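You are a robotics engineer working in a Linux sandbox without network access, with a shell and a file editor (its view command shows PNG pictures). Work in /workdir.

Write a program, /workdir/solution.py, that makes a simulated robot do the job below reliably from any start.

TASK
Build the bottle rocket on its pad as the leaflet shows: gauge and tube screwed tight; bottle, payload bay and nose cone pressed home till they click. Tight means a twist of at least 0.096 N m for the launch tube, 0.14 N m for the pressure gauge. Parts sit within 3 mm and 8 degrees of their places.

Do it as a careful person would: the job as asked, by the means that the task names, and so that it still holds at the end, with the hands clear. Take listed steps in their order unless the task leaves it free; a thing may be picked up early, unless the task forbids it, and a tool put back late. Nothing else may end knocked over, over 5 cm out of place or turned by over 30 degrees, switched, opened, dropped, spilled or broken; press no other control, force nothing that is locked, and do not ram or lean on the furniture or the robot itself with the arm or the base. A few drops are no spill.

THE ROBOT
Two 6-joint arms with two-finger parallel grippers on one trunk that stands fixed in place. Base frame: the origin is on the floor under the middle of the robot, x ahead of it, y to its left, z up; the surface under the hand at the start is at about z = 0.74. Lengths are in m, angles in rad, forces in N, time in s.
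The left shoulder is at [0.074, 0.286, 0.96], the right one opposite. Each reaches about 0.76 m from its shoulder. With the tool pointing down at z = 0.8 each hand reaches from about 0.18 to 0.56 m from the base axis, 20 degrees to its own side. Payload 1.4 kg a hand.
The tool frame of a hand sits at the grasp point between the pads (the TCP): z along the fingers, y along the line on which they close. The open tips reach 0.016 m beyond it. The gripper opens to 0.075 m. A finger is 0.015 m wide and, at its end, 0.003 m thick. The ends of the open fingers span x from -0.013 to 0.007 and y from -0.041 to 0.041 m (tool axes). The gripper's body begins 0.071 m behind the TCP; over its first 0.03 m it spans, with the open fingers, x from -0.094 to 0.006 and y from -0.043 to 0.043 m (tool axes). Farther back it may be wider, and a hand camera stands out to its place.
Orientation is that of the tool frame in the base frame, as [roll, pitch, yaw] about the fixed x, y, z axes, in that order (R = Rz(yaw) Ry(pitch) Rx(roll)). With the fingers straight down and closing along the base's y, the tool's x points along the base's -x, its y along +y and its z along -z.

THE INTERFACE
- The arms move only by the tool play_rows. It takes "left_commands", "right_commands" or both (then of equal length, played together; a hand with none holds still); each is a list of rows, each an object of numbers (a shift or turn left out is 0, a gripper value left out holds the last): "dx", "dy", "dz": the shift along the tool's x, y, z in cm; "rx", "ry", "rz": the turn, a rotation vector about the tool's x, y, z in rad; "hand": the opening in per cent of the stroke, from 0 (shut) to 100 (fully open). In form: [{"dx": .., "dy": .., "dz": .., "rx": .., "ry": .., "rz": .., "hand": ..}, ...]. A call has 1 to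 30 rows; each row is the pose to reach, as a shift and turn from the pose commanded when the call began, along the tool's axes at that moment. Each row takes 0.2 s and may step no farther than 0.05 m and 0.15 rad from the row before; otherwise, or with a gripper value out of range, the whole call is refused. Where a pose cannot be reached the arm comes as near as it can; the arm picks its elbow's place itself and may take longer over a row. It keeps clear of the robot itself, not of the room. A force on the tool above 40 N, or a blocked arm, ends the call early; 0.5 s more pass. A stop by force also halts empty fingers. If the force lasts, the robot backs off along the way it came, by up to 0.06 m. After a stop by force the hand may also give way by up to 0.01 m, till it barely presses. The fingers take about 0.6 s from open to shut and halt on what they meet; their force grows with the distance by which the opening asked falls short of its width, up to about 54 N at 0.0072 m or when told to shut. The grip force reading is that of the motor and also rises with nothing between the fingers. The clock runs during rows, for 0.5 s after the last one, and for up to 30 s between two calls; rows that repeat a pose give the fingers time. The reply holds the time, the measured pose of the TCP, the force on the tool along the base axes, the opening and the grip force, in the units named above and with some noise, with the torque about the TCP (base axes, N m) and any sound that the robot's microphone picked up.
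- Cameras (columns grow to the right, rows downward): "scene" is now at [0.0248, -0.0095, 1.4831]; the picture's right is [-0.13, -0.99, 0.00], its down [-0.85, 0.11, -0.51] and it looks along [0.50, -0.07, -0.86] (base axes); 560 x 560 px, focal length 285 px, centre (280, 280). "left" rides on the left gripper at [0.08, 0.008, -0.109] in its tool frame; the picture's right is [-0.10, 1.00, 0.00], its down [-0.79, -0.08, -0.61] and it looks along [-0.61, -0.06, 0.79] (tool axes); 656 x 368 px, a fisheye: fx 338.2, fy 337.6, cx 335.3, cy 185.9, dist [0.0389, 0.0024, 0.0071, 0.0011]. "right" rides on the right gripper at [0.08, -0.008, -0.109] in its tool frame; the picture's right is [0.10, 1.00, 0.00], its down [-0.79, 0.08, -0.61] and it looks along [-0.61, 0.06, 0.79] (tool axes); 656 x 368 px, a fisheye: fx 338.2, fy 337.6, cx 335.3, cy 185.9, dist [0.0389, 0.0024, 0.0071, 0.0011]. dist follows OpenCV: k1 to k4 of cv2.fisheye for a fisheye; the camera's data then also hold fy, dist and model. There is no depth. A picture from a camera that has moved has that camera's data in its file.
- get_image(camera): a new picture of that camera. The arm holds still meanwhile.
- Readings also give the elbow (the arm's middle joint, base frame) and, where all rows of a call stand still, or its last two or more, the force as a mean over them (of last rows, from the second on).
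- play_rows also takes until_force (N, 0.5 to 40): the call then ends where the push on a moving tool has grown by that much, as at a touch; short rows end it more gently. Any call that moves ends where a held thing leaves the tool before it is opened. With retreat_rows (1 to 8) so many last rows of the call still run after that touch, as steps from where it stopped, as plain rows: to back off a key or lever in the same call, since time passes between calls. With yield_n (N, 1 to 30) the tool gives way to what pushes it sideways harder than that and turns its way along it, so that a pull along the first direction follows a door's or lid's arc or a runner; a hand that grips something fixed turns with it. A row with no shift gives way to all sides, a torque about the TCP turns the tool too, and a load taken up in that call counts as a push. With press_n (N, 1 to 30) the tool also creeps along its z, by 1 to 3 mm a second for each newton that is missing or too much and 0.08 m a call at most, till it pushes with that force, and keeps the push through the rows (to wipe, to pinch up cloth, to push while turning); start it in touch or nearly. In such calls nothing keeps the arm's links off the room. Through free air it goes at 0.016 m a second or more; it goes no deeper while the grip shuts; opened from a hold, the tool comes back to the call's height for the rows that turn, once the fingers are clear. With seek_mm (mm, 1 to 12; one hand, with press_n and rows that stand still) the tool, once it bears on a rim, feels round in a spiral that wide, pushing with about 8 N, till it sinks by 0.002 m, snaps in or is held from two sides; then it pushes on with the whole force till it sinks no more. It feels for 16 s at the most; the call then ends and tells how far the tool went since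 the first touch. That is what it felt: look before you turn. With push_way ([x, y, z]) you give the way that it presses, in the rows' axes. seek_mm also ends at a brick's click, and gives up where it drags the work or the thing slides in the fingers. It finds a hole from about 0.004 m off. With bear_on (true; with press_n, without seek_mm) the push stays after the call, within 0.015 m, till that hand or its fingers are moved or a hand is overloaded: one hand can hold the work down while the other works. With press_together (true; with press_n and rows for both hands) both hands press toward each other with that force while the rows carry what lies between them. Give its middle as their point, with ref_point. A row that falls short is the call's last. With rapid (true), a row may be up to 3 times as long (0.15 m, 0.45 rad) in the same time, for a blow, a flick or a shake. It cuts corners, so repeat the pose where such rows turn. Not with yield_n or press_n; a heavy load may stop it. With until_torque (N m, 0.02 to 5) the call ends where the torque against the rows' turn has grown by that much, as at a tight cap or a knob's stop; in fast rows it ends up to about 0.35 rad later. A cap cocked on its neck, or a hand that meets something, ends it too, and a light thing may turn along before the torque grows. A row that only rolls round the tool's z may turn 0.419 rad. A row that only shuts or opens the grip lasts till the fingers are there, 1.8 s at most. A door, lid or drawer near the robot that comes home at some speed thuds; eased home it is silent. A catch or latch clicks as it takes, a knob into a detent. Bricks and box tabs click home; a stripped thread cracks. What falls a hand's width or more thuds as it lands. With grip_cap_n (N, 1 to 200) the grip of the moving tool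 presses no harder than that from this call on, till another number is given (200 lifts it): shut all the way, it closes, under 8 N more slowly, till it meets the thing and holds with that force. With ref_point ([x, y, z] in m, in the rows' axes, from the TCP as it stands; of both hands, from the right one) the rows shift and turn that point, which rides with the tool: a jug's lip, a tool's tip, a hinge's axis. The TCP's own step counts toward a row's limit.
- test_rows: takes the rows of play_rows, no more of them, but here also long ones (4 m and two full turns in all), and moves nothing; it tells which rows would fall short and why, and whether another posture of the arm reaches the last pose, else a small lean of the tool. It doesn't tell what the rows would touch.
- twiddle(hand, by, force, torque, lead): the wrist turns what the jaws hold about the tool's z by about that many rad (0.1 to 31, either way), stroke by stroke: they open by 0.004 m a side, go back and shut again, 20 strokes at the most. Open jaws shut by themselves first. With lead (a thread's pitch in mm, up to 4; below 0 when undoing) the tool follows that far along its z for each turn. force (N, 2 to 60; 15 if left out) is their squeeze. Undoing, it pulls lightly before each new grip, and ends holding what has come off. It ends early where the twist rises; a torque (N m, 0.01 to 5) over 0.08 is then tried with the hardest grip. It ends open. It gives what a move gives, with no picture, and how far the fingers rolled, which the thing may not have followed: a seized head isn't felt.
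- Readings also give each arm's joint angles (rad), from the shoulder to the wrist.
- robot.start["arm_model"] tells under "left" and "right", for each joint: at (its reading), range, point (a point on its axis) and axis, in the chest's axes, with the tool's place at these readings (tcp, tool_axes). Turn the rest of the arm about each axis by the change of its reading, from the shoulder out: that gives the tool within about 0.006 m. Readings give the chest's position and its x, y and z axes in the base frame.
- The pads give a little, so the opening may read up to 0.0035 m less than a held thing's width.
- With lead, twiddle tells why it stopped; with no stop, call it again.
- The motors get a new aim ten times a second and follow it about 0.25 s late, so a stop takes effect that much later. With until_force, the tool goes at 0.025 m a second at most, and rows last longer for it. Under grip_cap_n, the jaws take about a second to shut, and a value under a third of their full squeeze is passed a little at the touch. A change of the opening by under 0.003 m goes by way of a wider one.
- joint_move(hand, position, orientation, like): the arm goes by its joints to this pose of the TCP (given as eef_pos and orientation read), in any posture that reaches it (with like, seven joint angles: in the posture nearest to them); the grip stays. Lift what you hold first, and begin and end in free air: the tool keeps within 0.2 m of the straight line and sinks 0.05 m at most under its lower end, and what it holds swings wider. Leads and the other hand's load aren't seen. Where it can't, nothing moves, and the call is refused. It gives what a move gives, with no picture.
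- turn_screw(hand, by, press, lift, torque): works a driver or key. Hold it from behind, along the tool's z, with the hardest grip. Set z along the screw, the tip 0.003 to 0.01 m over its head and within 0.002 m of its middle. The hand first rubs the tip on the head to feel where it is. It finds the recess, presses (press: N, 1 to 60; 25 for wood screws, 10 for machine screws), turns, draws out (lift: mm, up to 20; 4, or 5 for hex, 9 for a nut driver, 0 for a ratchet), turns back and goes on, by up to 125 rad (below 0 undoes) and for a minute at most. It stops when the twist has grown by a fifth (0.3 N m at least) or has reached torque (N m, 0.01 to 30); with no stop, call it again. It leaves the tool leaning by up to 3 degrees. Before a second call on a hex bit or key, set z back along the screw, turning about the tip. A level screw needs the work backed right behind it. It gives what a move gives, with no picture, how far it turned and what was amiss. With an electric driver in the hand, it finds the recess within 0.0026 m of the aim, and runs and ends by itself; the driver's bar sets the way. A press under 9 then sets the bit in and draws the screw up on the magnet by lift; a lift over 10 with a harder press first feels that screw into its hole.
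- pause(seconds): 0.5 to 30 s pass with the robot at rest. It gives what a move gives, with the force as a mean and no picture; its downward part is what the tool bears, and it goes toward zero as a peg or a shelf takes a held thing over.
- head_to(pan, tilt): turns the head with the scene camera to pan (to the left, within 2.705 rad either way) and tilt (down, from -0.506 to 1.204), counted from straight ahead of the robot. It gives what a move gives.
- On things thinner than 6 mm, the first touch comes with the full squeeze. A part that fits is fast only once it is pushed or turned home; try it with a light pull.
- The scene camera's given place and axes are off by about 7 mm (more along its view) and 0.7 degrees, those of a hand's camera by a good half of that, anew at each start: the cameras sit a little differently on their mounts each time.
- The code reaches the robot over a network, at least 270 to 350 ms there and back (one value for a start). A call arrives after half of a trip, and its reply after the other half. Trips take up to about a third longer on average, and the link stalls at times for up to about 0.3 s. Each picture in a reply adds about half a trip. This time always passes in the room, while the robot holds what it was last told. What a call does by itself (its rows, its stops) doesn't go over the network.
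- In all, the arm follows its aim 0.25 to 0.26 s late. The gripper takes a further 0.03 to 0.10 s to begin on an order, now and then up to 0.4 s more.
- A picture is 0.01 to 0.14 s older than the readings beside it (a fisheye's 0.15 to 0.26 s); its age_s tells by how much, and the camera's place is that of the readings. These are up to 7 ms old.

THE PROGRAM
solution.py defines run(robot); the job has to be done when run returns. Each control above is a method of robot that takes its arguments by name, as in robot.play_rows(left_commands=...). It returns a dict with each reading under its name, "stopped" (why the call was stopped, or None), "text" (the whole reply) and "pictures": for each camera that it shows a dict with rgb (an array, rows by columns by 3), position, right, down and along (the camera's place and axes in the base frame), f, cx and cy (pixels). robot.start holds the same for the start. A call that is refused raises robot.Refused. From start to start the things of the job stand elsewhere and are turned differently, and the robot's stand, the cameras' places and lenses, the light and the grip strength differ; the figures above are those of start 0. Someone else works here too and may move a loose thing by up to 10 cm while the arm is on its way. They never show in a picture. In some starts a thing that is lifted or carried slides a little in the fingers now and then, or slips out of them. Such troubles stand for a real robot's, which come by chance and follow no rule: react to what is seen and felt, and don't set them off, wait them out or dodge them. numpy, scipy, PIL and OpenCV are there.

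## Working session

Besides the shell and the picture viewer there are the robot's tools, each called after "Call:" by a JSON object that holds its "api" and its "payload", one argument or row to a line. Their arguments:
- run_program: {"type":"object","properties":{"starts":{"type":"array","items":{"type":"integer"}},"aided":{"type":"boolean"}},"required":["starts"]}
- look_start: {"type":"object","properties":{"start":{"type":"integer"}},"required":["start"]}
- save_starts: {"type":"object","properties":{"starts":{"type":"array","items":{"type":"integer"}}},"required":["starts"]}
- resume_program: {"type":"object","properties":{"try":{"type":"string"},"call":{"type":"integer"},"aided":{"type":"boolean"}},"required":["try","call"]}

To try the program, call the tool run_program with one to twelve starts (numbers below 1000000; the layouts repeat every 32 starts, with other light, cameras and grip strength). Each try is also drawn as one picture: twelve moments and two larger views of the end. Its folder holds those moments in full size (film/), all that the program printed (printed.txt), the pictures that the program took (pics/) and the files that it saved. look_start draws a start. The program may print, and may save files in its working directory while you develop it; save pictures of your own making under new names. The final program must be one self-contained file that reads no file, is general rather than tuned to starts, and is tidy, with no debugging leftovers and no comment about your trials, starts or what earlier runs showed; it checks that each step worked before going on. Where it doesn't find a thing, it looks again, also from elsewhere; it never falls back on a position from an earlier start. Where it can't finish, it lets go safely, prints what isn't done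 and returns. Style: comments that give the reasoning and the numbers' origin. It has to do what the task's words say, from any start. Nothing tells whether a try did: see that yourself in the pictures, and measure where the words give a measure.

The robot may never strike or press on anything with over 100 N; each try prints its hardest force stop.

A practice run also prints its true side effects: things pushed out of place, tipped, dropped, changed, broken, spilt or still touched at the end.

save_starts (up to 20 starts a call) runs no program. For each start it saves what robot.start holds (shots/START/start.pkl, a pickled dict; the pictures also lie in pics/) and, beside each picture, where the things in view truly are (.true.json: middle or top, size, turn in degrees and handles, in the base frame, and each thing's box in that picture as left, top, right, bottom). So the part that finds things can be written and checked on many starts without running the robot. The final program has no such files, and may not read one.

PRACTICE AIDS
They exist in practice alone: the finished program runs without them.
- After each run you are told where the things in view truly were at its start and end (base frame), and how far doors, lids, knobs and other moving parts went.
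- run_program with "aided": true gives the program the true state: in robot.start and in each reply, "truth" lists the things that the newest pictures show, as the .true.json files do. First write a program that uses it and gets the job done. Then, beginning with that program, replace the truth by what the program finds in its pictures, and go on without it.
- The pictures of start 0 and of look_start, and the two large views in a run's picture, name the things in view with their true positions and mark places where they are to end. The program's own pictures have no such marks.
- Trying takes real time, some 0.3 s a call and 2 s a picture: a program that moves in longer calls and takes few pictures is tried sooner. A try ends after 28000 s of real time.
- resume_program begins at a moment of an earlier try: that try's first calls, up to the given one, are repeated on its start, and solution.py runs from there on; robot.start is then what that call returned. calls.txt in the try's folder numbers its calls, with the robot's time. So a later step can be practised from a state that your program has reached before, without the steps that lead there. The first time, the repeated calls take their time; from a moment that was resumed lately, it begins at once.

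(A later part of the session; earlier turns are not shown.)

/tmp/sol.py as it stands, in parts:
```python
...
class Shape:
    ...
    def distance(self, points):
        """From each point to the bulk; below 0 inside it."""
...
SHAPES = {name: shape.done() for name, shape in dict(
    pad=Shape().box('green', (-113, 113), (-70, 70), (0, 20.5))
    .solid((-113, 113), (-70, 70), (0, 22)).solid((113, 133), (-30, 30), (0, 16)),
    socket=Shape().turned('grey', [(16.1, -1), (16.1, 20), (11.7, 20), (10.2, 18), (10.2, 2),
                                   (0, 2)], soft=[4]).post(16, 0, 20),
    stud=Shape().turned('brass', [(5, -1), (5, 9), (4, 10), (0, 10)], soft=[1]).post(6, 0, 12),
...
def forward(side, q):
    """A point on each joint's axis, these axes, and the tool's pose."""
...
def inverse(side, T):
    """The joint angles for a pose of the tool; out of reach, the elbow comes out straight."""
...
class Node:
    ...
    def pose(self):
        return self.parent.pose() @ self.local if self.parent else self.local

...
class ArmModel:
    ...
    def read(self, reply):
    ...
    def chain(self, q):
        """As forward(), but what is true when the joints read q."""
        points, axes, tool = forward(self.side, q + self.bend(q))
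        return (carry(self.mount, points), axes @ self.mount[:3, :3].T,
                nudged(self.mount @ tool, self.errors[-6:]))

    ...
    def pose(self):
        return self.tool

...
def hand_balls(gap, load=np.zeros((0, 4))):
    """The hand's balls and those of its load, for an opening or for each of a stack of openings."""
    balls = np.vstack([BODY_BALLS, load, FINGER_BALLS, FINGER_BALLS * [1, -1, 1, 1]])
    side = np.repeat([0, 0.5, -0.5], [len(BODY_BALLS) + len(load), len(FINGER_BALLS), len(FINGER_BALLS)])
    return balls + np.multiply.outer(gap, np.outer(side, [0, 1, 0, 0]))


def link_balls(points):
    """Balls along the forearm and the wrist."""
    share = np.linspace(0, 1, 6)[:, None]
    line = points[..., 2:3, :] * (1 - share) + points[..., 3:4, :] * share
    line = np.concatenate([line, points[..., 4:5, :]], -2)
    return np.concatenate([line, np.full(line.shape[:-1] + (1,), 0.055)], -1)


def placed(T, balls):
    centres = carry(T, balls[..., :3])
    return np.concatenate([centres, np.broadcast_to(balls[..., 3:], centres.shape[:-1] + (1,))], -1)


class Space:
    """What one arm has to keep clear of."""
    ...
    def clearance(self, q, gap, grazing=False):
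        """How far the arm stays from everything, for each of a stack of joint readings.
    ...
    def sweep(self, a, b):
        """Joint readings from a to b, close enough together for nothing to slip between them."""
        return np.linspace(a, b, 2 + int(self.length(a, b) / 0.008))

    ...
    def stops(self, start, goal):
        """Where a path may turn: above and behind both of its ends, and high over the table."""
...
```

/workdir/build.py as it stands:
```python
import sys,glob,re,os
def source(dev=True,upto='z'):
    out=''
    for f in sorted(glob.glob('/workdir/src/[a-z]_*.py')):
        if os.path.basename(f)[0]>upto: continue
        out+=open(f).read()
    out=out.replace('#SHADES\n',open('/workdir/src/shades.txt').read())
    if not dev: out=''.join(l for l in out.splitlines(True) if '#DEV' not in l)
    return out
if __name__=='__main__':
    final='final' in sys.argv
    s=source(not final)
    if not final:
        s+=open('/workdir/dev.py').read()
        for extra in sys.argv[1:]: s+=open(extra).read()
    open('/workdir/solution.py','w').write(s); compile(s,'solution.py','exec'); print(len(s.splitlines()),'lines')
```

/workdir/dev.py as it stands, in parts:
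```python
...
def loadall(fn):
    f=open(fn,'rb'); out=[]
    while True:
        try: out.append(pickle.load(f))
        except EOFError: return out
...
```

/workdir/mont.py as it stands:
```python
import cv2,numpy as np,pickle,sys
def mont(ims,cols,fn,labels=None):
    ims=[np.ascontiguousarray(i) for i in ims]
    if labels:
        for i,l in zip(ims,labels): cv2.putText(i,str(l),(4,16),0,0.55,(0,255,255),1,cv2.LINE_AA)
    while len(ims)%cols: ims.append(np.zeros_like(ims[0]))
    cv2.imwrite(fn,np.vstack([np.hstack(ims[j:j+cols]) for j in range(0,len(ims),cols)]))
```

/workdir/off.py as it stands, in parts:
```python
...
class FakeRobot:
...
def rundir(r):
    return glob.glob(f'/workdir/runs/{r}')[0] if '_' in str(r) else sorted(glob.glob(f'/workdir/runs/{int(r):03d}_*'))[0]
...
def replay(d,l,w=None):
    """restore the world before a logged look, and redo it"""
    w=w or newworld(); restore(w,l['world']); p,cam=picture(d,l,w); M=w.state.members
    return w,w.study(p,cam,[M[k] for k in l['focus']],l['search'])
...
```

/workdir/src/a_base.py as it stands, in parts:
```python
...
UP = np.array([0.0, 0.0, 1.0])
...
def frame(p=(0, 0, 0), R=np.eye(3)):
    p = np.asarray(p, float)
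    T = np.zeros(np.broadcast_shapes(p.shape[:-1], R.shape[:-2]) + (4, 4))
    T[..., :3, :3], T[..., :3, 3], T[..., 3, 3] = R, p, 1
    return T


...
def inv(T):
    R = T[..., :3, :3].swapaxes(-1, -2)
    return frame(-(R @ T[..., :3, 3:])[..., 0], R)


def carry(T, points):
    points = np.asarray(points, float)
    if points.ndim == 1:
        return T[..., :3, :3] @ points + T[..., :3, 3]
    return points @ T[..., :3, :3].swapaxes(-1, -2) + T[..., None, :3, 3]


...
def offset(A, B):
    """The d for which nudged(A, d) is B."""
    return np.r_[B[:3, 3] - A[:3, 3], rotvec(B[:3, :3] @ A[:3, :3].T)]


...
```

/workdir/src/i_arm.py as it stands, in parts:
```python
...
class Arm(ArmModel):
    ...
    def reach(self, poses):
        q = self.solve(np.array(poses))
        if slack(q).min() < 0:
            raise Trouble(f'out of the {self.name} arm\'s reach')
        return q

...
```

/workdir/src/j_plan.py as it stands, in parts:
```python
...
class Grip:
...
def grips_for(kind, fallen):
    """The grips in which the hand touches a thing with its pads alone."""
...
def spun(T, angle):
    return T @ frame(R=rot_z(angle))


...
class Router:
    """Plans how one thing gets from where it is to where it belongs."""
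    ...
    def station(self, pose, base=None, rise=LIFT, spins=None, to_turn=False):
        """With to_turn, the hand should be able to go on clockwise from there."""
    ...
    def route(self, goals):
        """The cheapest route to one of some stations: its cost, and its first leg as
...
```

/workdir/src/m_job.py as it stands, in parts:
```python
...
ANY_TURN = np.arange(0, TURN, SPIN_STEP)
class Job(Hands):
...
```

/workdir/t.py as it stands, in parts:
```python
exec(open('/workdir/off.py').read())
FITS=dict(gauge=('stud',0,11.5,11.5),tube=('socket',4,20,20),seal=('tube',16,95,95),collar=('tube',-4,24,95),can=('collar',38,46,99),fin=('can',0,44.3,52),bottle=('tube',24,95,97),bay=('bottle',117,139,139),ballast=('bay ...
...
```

```bash
cd /workdir && grep -v "^   \[" runs/026_start4/printed.txt | grep -v "look l" | head -90 | cut -c1-150; grep -n "381\]" runs/026_start4/printed.txt | cut -c1-300
```

```text
[29] mark
[29] === gauge
[29] leg 3.1 left tilt 0 goal
[44] leg 3.0 left tilt 2 goal
[44] TROUBLE no clear way for the left arm
[46] === gauge
[46] leg 3.0 left tilt 2 goal
[46] TROUBLE no clear way for the left arm
[48] === gauge
[48] leg 3.0 left tilt 2 goal
[48] TROUBLE no clear way for the left arm
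[50] === gauge
[50] leg 3.0 left tilt 2 goal
[57] lower gauge off [-0.4 -0.2  0.  -0.1 -0.4  0.2] h 17.2
[58]   t 13.2 h 13.7 off [ 0.3 -0.3  0.  -0.2 -0.2  0.2] F [-1.2 -0.7  2.1]
[59]   t 9.2 h 10.0 off [-0.5 -0.5  0.  -0.1 -0.1  0. ] F [-0.4  0.5  0.3]
[60]   t 5.2 h 5.8 off [ 0.4  0.9 -0.   0.3 -0.  -0.1] F [-0.6  0.3  0.8]
[61]   t -4.8 h 5.3 off [ 0.1  0.6 -0.   0.1  0.  -0.2] F [ 0.6 -0.6  3.9]
[61] mark
[61] === screw gauge
[62] stroke -2.61 total 0.42 M [ 4. -3.  6.] F [-1.5  0.8  2.2] h 5.4
[66] height 4.6
[70] look r | gauge 0.67 e[-6.   0.1  0.4] t1/0
[75] look r | gauge 0.62 e[-5.9  0.1  0.4] t1/0
[81] stroke -3.13 total 0.91 M [8. 3. 5.] F [ 0.8 -0.2  2.3] h 3.7
[85] look r | gauge 0.66 e[-6.5 -0.2  0.8] t0/0
[85] height 4.1
[87] look r | gauge 0.66 e[-6.2 -0.2  0.5] t0/0
[94] look r | gauge 0.64 e[-6.1 -0.2  0.5] t0/0
[101] stroke -3.13 total 1.41 M [-2. -2.  9.] F [-1.6 -2.2 -0.1] h 3.3
[105] look r | gauge 0.65 e[-5.7 -0.1  0.3] t0/0
[105] height 2.6
[107] look r | gauge 0.65 e[-5.6 -0.   0.4] t0/0
[112] look r | gauge 0.63 e[-5.6  0.   0.4] t0/0
[116] stroke -3.13 total 1.91 M [ 19. -26.   1.] F [-2.5 -1.8  1.6] h 1.6
[120] look r | gauge 0.64 e[-5.7 -0.   0.4] t0/0
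[120] height 1.7
[122] look r | gauge 0.68 e[-5.6  0.1  0.5] t0/0
[127] look r | gauge 0.62 e[-5.6  0.1  0.5] t0/0
[131] stroke -3.13 total 2.41 M [-11.  18.   6.] F [ 1.6 -0.3  0.8] h 0.1
[135] look r | gauge 0.63 e[-5.9 -0.   0.2] t1/0
[135] height 0.5
[137] look r | gauge 0.66 e[-6.1  0.2  0.5] t0/0
[144] look r | gauge 0.62 e[-6.1  0.2  0.4] t0/0
[148] stroke -3.13 total 2.91 M [-3.  4.  4.] F [-0.9 -1.4  0.1] h -0.7
[152] look r | gauge 0.60 e[-5.2  0.   0.3] t1/0
[152] height -0.4
[154] look r | gauge 0.60 e[-5.2  0.2  0.4] t1/0
[160] look r | gauge 0.56 e[-5.1  0.2  0.4] t1/0
[163] stroke -0.40 total 2.97 M [ -9.   8. -15.] F [2.3 3.5 1.8] h -0.2
[164]   step -0.017 M [ 1. -7. 15.] F [ 3.6  3.8 -0.4]
[165]   step -0.012 M [  2. -14.  13.] F [ 1.9  1.  -0.2]
[166]   step -0.009 M [  4. -29.  16.] F [-2.1 -2.5 -0.4]
[167]   step -0.011 M [  8. -27.  17.] F [-3.  -2.9  0.4]
[168]   step -0.008 M [  5. -32.  28.] F [-2.7 -4.4  0.8]
[169]   step -0.009 M [  7. -33.  23.] F [-2.6 -2.   0.6]
[170]   step -0.009 M [ 11. -34.  24.] F [-2.5 -1.8  0.3]
[171]   step -0.007 M [ 11. -22.  22.] F [-2.  -2.3  0. ]
[172]   step -0.007 M [  8. -21.  25.] F [-2.1 -2.   0.3]
[173]   step -0.007 M [ 12. -20.  27.] F [-2.1 -2.5  0.3]
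[174]   step -0.007 M [ 10. -23.  24.] F [-2.5 -2.9 -0.4]
[175]   step -0.007 M [  8. -25.  23.] F [-2.3 -2.2 -1. ]
[176]   step -0.007 M [  9. -25.  28.] F [-2.2 -2.4 -0.1]
[177]   step -0.008 M [  8. -30.  23.] F [-3.1 -2.6  0.6]
[178]   step -0.008 M [  6. -34.  23.] F [-2.9 -2.5 -0.1]
[179]   step -0.008 M [  8. -32.  22.] F [-2.4 -1.6  0.5]
[180]   step -0.011 M [  3. -33.  21.] F [-2.9 -2.9 -0.4]
[181]   step -0.008 M [ 12. -33.  22.] F [-3.1 -2.9 -0.2]
[182]   step -0.009 M [ 11. -34.  23.] F [-2.3 -1.1 -0.5]
[183]   step -0.009 M [  6. -36.  25.] F [-2.1 -1.8  0.1]
[187] look r | gauge 0.63 e[-5.1 -0.5  0.7] t1/0
[187] height 0.0
[203] stroke -0.02 total 2.97 M [ -3.   5. -17.] F [ 2.1 -1.4  1.6] h -0.2
[204]   step -0.003 M [23. 13. 24.] F [ 0.1 -1.4 -1.6]
[205]   step 0.000 M [29. 20. 24.] F [ 0.3 -2.7  0.5]
[206]   step -0.002 M [27. 19. 10.] F [ 1.3 -2.3 -1.2]
[207]   step 0.000 M [25. 21. 17.] F [ 1.1 -3.  -2.2]
[208]   step 0.000 M [25. 19. 16.] F [ 1.1 -3.4 -1. ]
[209]   step 0.000 M [24. 22. 14.] F [ 1.3 -3.  -1.6]
[210]   step 0.000 M [23. 20. 11.] F [ 1.2 -3.4 -1.8]
[211]   step 0.000 M [20. 17.  9.] F [-0.1 -3.3 -1.8]
[212]   step 0.000 M [20. 13. 10.] F [ 1.5 -3.1 -2.4]
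[213]   step -0.002 M [20. 14. 13.] F [ 1.2 -3.  -1.7]
[214]   step -0.001 M [26. 19. 30.] F [ 1.4 -3.4 -2.8]
[215]   step -0.002 M [23. 19. 22.] F [ 1.4 -1.9 -0.4]
[216]   step 0.000 M [25. 15. 19.] F [ 1.6 -3.  -1.5]
[217]   step 0.000 M [19. 18. 12.] F [ 1.  -3.3 -2.5]
[218]   step 0.000 M [21. 15. 18.] F [ 0.9 -2.5 -1.2]
[219]   step 0.000 M [25. 12. 17.] F [ 1.3 -2.7 -1.4]
[220]   step -0.000 M [20. 15. 15.] F [ 1.2 -3.  -1.4]
212:[381] === tube
```

```bash
cd /workdir && cat >> off.py <<'EOF'
def atlook(r,n):
    """a Job whose world is as it was just after the look at call n"""
    d=rundir(r); l=[l for l in loadall(d+'/looks.pkl') if l['n']==n][0]; j=Job(FakeRobot()); w,v=replay(d,l,j.world); j.view=v
    if l.get('grip'): j.grip=Grip(**l['grip'])
    return j
EOF
cat > t2.py <<'EOF'
exec(open('/workdir/off.py').read())
j=atlook(26,378); w=j.world; t=w.parts['tube']; a=t.parent; base=w.parts['socket']
g=dataclasses.replace(grips_for('tube',False)[5],pose=inv(t.local),cost=0)
R=Router(w,t,g); leg=R.route([R.station(base.pose()@frame(.004*UP),base,.034,ANY_TURN,True)])
T=spun(leg.end.pose,leg.left_at)@frame(.034*UP)@inv(t.local)
sp=Space(w,a,loaded=True); goal=a.reach([T])[0]; print(a.q,goal,a.tool[:3,3],T[:3,3]); st=sp.stops(a.q,goal); print(len(st)); print(sp.clearance(st,a.gap)*1e3); print(sp.clearance(sp.sweep(a.q,goal),a.gap)*1e3)
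print(a.chain(st)[2][:,:3,3].T)
EOF
export OMP_NUM_THREADS=1 OPENBLAS_NUM_THREADS=1; python3 t2.py
```

```text
[-0.07  0.92  0.99  1.02  1.51 -0.05] [-0.55  0.54  1.51  0.9   1.42 -0.63] [0.54 0.28 0.85] [0.4  0.09 0.88]
40
[-0.71 18.   -0.37 -5.16  1.52  3.75 -0.86 -7.94 30.11 33.65 35.   35.   35.   35.   35.   35.   35.   27.6  35.   35.   35.   35.   35.   35.   35.   35.   35.   35.   35.   35.   35.   35.   35.
 35.   35.   35.   35.   35.   35.   35.  ]
[-0.71 -5.44 -9.65 -8.65 -5.63 -0.6   3.98  8.59 13.38 16.37 17.71 20.19 23.46 27.24 31.35 35.   35.   33.04 30.22 28.01 26.53 25.92 26.11 26.63 27.26 27.8  28.33 28.91 29.43 29.97 30.51 31.05 31.58
 32.09 32.58 33.07 31.45 27.58 24.   20.83 18.27 16.6  16.07 16.39 16.74 17.06 17.38 17.7  18.  ]
[[0.54 0.4  0.54 0.53 0.52 0.51 0.54 0.53 0.49 0.47 0.45 0.41 0.4  0.35 0.4  0.4  0.38 0.38 0.4  0.39 0.36 0.34 0.4  0.38 0.32 0.3  0.28 0.24 0.36 0.51 0.39 0.54 0.35 0.49 0.37 0.52 0.32 0.44 0.34
  0.47]
 [0.28 0.09 0.28 0.28 0.28 0.28 0.28 0.28 0.28 0.28 0.28 0.28 0.29 0.29 0.09 0.09 0.1  0.11 0.09 0.09 0.12 0.13 0.09 0.09 0.14 0.16 0.17 0.19 0.28 0.27 0.28 0.26 0.21 0.16 0.2  0.15 0.14 0.06 0.13
  0.05]
 [0.85 0.88 0.88 0.88 0.87 0.86 0.92 0.92 0.9  0.87 0.94 0.89 0.99 0.91 0.91 0.91 0.9  0.89 0.95 0.95 0.93 0.9  1.01 1.01 0.97 0.92 1.02 0.94 0.96 0.99 1.13 1.13 0.96 0.99 1.13 1.13 0.96 0.99 1.13
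  1.13]]
```

```bash
cd /workdir && cat >> t2.py <<'EOF'
def who(sp,q,gap):
    points,_,tool=sp.arm.chain(q[None]); b=np.concatenate([link_balls(points),placed(tool,hand_balls(gap,sp.load))],1)[0]
    out=[]
    for T,s in sp.solids:
        d=s.distance(carry(T,b[:,:3]))-b[:,3]
        if d.min()<.02: out.append(([k for k in SHAPES if SHAPES[k] is s],int(d.argmin()),round(d.min()*1e3,1)))
    return out
for k in (0,2,6,10): print(who(sp,st[k],a.gap))
print(w.parts['leaflet'].pose(), [ (c.kind, c.parent is a) for c in w.things])
EOF
export OMP_NUM_THREADS=1 OPENBLAS_NUM_THREADS=1; python3 t2.py | tail -9
```

```text
  1.13]]
[(['stand'], 32, np.float64(8.6)), (['tube'], 126, np.float64(-0.7))]
[(['tube'], 32, np.float64(-0.4))]
[(['tube'], 32, np.float64(-0.9))]
[]
[[ 0.13  0.99 -0.    0.67]
 [-0.99  0.13 -0.   -0.1 ]
 [ 0.    0.    1.    0.74]
 [ 0.    0.    0.    1.  ]] [('pad', False), ('leaflet', False), ('rack', False), ('stand', False), ('can', False), ('collar', False), ('nose', False), ('bay', False), ('gauge', False), ('chute', False), ('seal', False), ('ballast', False), ('bottle', False), ('socket', False), ('stud', False), ('tube', True), ('fin', False), ('fin', False), ('fin', False), ('fin', False)]
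```

View /workdir/runs/026_start4/film.png

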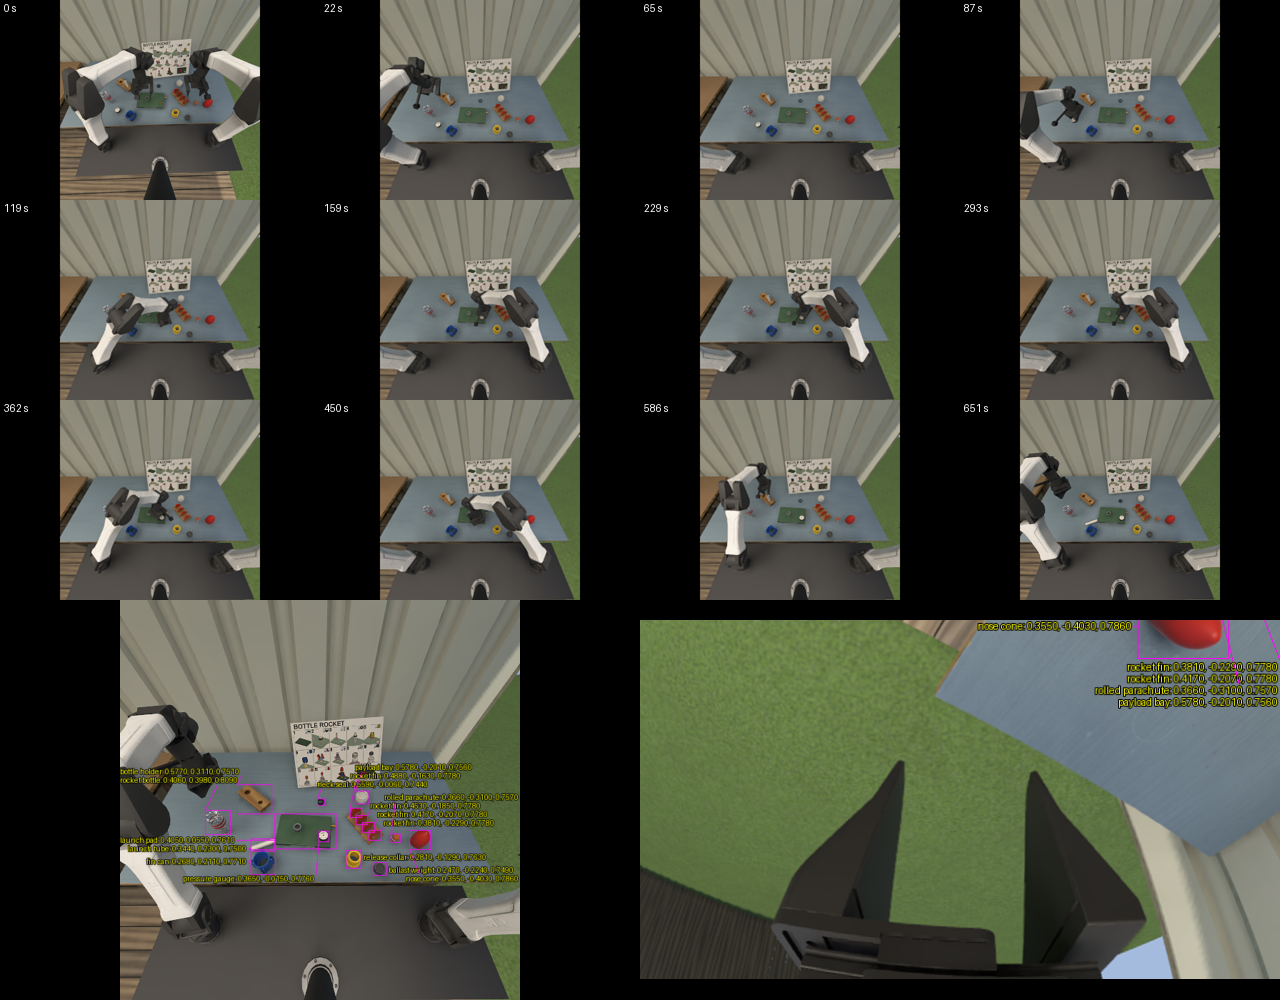

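```bash
cd /workdir && cat > t2.py <<'EOF'
exec(open('/workdir/off.py').read())
for m in loadall(rundir(26)+'/moves.pkl'):
    if m['n'] in (62,81,101,116,131,148) or 163<=m['n']<=172 or 203<=m['n']<=208 or 356<=m['n']<=363:
        side=1 if m['arm']=='left' else -1; P,A,T=forward(side,m['q']); tau=(A*(m['moment']+np.cross(T[:3,3]-P,m['force']))).sum(1); lag=inverse(side,m['cmd'])-m['q']
        print(m['n'],m['arm'][0],'Mz %.2f'%m['moment'][2],'tau',tau,'lag mrad',(lag*1e3).round(0),'yawlag %.0f'%(offset(m['read'],m['cmd'])[5]*1e3),'q',m['q'])
EOF
export OMP_NUM_THREADS=1 OPENBLAS_NUM_THREADS=1; python3 t2.py
```

```text
62 l Mz 0.06 tau [-0.19 -0.68  0.02  0.33 -0.02 -0.11] lag mrad [ -1.   1.   8. -11.   4.   5.] yawlag -6 q [-0.92  0.74  1.55  0.82  1.57  1.96]
81 r Mz 0.05 tau [-0.24 -1.03 -0.71 -0.15 -0.01 -0.03] lag mrad [-1.  3. -2.  9. -8. 12.] yawlag -12 q [0.71 0.73 1.57 0.82 1.72 1.46]
101 r Mz 0.09 tau [-0.12  0.48  0.98  0.65  0.14 -0.2 ] lag mrad [ 2. -3. -2.  3. -5. 10.] yawlag -8 q [0.71 0.72 1.58 0.84 1.72 1.61]
116 r Mz 0.01 tau [ 0.18 -0.44  0.44  0.43 -0.05 -0.1 ] lag mrad [ 1.  2.  8. -7. -9. 10.] yawlag -9 q [0.71 0.73 1.57 0.84 1.72 1.6 ]
131 r Mz 0.06 tau [-0.49 -0.28 -0.34 -0.04  0.17 -0.04] lag mrad [ 0.  5.  2. -5. -6.  7.] yawlag -6 q [0.72 0.73 1.58 0.83 1.72 1.61]
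148 r Mz 0.04 tau [-0.13  0.28  0.61  0.44  0.08 -0.12] lag mrad [ 1.  1. -7. 11. -1. 12.] yawlag -10 q [0.71 0.73 1.58 0.83 1.71 1.59]
163 r Mz -0.15 tau [ 0.25 -1.3  -1.72 -0.84 -0.04  0.01] lag mrad [-209.  -55.  111.  -45.  -24. 2537.] yawlag -2745 q [ 0.85  0.81  1.47  0.85  1.56 -1.03]
164 r Mz 0.15 tau [ 0.26 -0.79 -1.82 -1.32  0.06 -0.35] lag mrad [-1. -0.  1. -7. -4. 21.] yawlag -22 q [ 0.84  0.81  1.46  0.86  1.56 -1.01]
165 r Mz 0.13 tau [-0.11 -0.37 -0.77 -0.6   0.21 -0.22] lag mrad [ -0.  -3.   2. -11.  -4.  27.] yawlag -27 q [ 0.84  0.82  1.44  0.88  1.56 -1.  ]
166 r Mz 0.16 tau [ 0.01  0.5   1.    0.55  0.19 -0.04] lag mrad [-1. -1. -2. -7. -3. 29.] yawlag -30 q [ 0.84  0.83  1.43  0.89  1.56 -0.99]
167 r Mz 0.17 tau [ 0.15  0.32  1.13  0.77  0.11 -0.01] lag mrad [-3.  0. -2. -4. -7. 25.] yawlag -28 q [ 0.84  0.83  1.42  0.89  1.56 -0.98]
168 r Mz 0.28 tau [-0.28  0.31  1.36  0.99  0.39 -0.12] lag mrad [-3. -0. -2. -6. -7. 28.] yawlag -31 q [ 0.84  0.84  1.41  0.9   1.56 -0.97]
169 r Mz 0.23 tau [ 0.37  0.05  0.73  0.52  0.12 -0.1 ] lag mrad [-2. -1.  0. -7. -6. 28.] yawlag -30 q [ 0.84  0.85  1.4   0.91  1.56 -0.96]
170 r Mz 0.24 tau [ 0.41  0.09  0.67  0.42  0.08 -0.11] lag mrad [-2.  1. -4. -4. -6. 28.] yawlag -30 q [ 0.84  0.85  1.4   0.92  1.56 -0.96]
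171 r Mz 0.22 tau [ 0.1   0.3   0.82  0.5   0.1  -0.11] lag mrad [-3.  2. -5. -3. -7. 29.] yawlag -32 q [ 0.84  0.86  1.39  0.93  1.56 -0.95]
172 r Mz 0.25 tau [ 0.25  0.18  0.74  0.5   0.08 -0.14] lag mrad [-2.  4. -8.  1. -5. 30.] yawlag -32 q [ 0.84  0.86  1.38  0.93  1.56 -0.94]
203 l Mz -0.17 tau [ 0.09 -1.08 -1.25 -0.6   0.06  0.05] lag mrad [-194.   34.  -82.   53.    2. 2924.] yawlag -3111 q [-0.73  0.79  1.49  0.8   1.54 -1.51]
204 l Mz 0.24 tau [-0.15  0.76  0.27  0.03  0.   -0.27] lag mrad [ 2. -5. -8.  3.  2. 35.] yawlag -32 q [-0.73  0.78  1.5   0.8   1.54 -1.51]
205 l Mz 0.24 tau [-0.49 -0.21 -0.5  -0.15  0.22 -0.32] lag mrad [ 6. -8. -6.  1.  0. 42.] yawlag -35 q [-0.73  0.78  1.5   0.8   1.54 -1.5 ]
206 l Mz 0.10 tau [-0.18  0.41 -0.28 -0.27  0.01 -0.19] lag mrad [ 7. -9. -3. -2. -1. 40.] yawlag -33 q [-0.73  0.78  1.5   0.8   1.54 -1.5 ]
207 l Mz 0.17 tau [-0.39  0.78 -0.16 -0.33  0.1  -0.28] lag mrad [ 7. -8. -5. -0.  1. 43.] yawlag -35 q [-0.73  0.78  1.5   0.8   1.54 -1.5 ]
208 l Mz 0.16 tau [-0.52  0.21 -0.55 -0.42  0.19 -0.28] lag mrad [ 7. -8. -4. -1.  1. 43.] yawlag -35 q [-0.73  0.78  1.5   0.8   1.54 -1.5 ]
356 l Mz -0.12 tau [-0.19  0.82  1.46  0.89 -0.05  0.28] lag mrad [ -58.   31.  -68.   58.  351. 3079.] yawlag -3133 q [-0.8   0.77  1.5   0.81  1.36 -1.5 ]
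357 l Mz 0.26 tau [ 0.2   0.41  0.13 -0.07 -0.03 -0.27] lag mrad [ 4. -3. -6. -0.  3. 31.] yawlag -26 q [-0.81  0.77  1.49  0.8   1.36 -1.48]
358 l Mz 0.29 tau [-0.48  0.89  1.26  0.68  0.24 -0.17] lag mrad [ 3. -5. -7. -1. -0. 36.] yawlag -32 q [-0.81  0.77  1.49  0.8   1.36 -1.46]
359 l Mz 0.36 tau [ 0.1   0.11  0.21  0.15  0.09 -0.33] lag mrad [ 3. -4. -8. -0. -1. 44.] yawlag -40 q [-0.8   0.77  1.49  0.8   1.36 -1.46]
360 l Mz 0.26 tau [ 0.5   0.18  0.25  0.18 -0.07 -0.22] lag mrad [ 3. -4. -8.  0.  1. 39.] yawlag -35 q [-0.81  0.77  1.49  0.8   1.36 -1.44]
361 l Mz 0.26 tau [-0.3   0.78  0.44  0.07  0.18 -0.25] lag mrad [ 2. -4. -8.  1.  2. 36.] yawlag -33 q [-0.8   0.77  1.49  0.79  1.36 -1.43]
362 l Mz 0.28 tau [-0.43 -0.28 -0.37 -0.15  0.25 -0.31] lag mrad [ 2. -4. -8.  1. -1. 36.] yawlag -33 q [-0.8   0.77  1.5   0.79  1.37 -1.41]
363 l Mz 0.37 tau [ 0.08  0.1   0.2   0.21  0.07 -0.32] lag mrad [ 3. -5. -5. -4.  1. 45.] yawlag -41 q [-0.8   0.77  1.49  0.79  1.37 -1.41]
```

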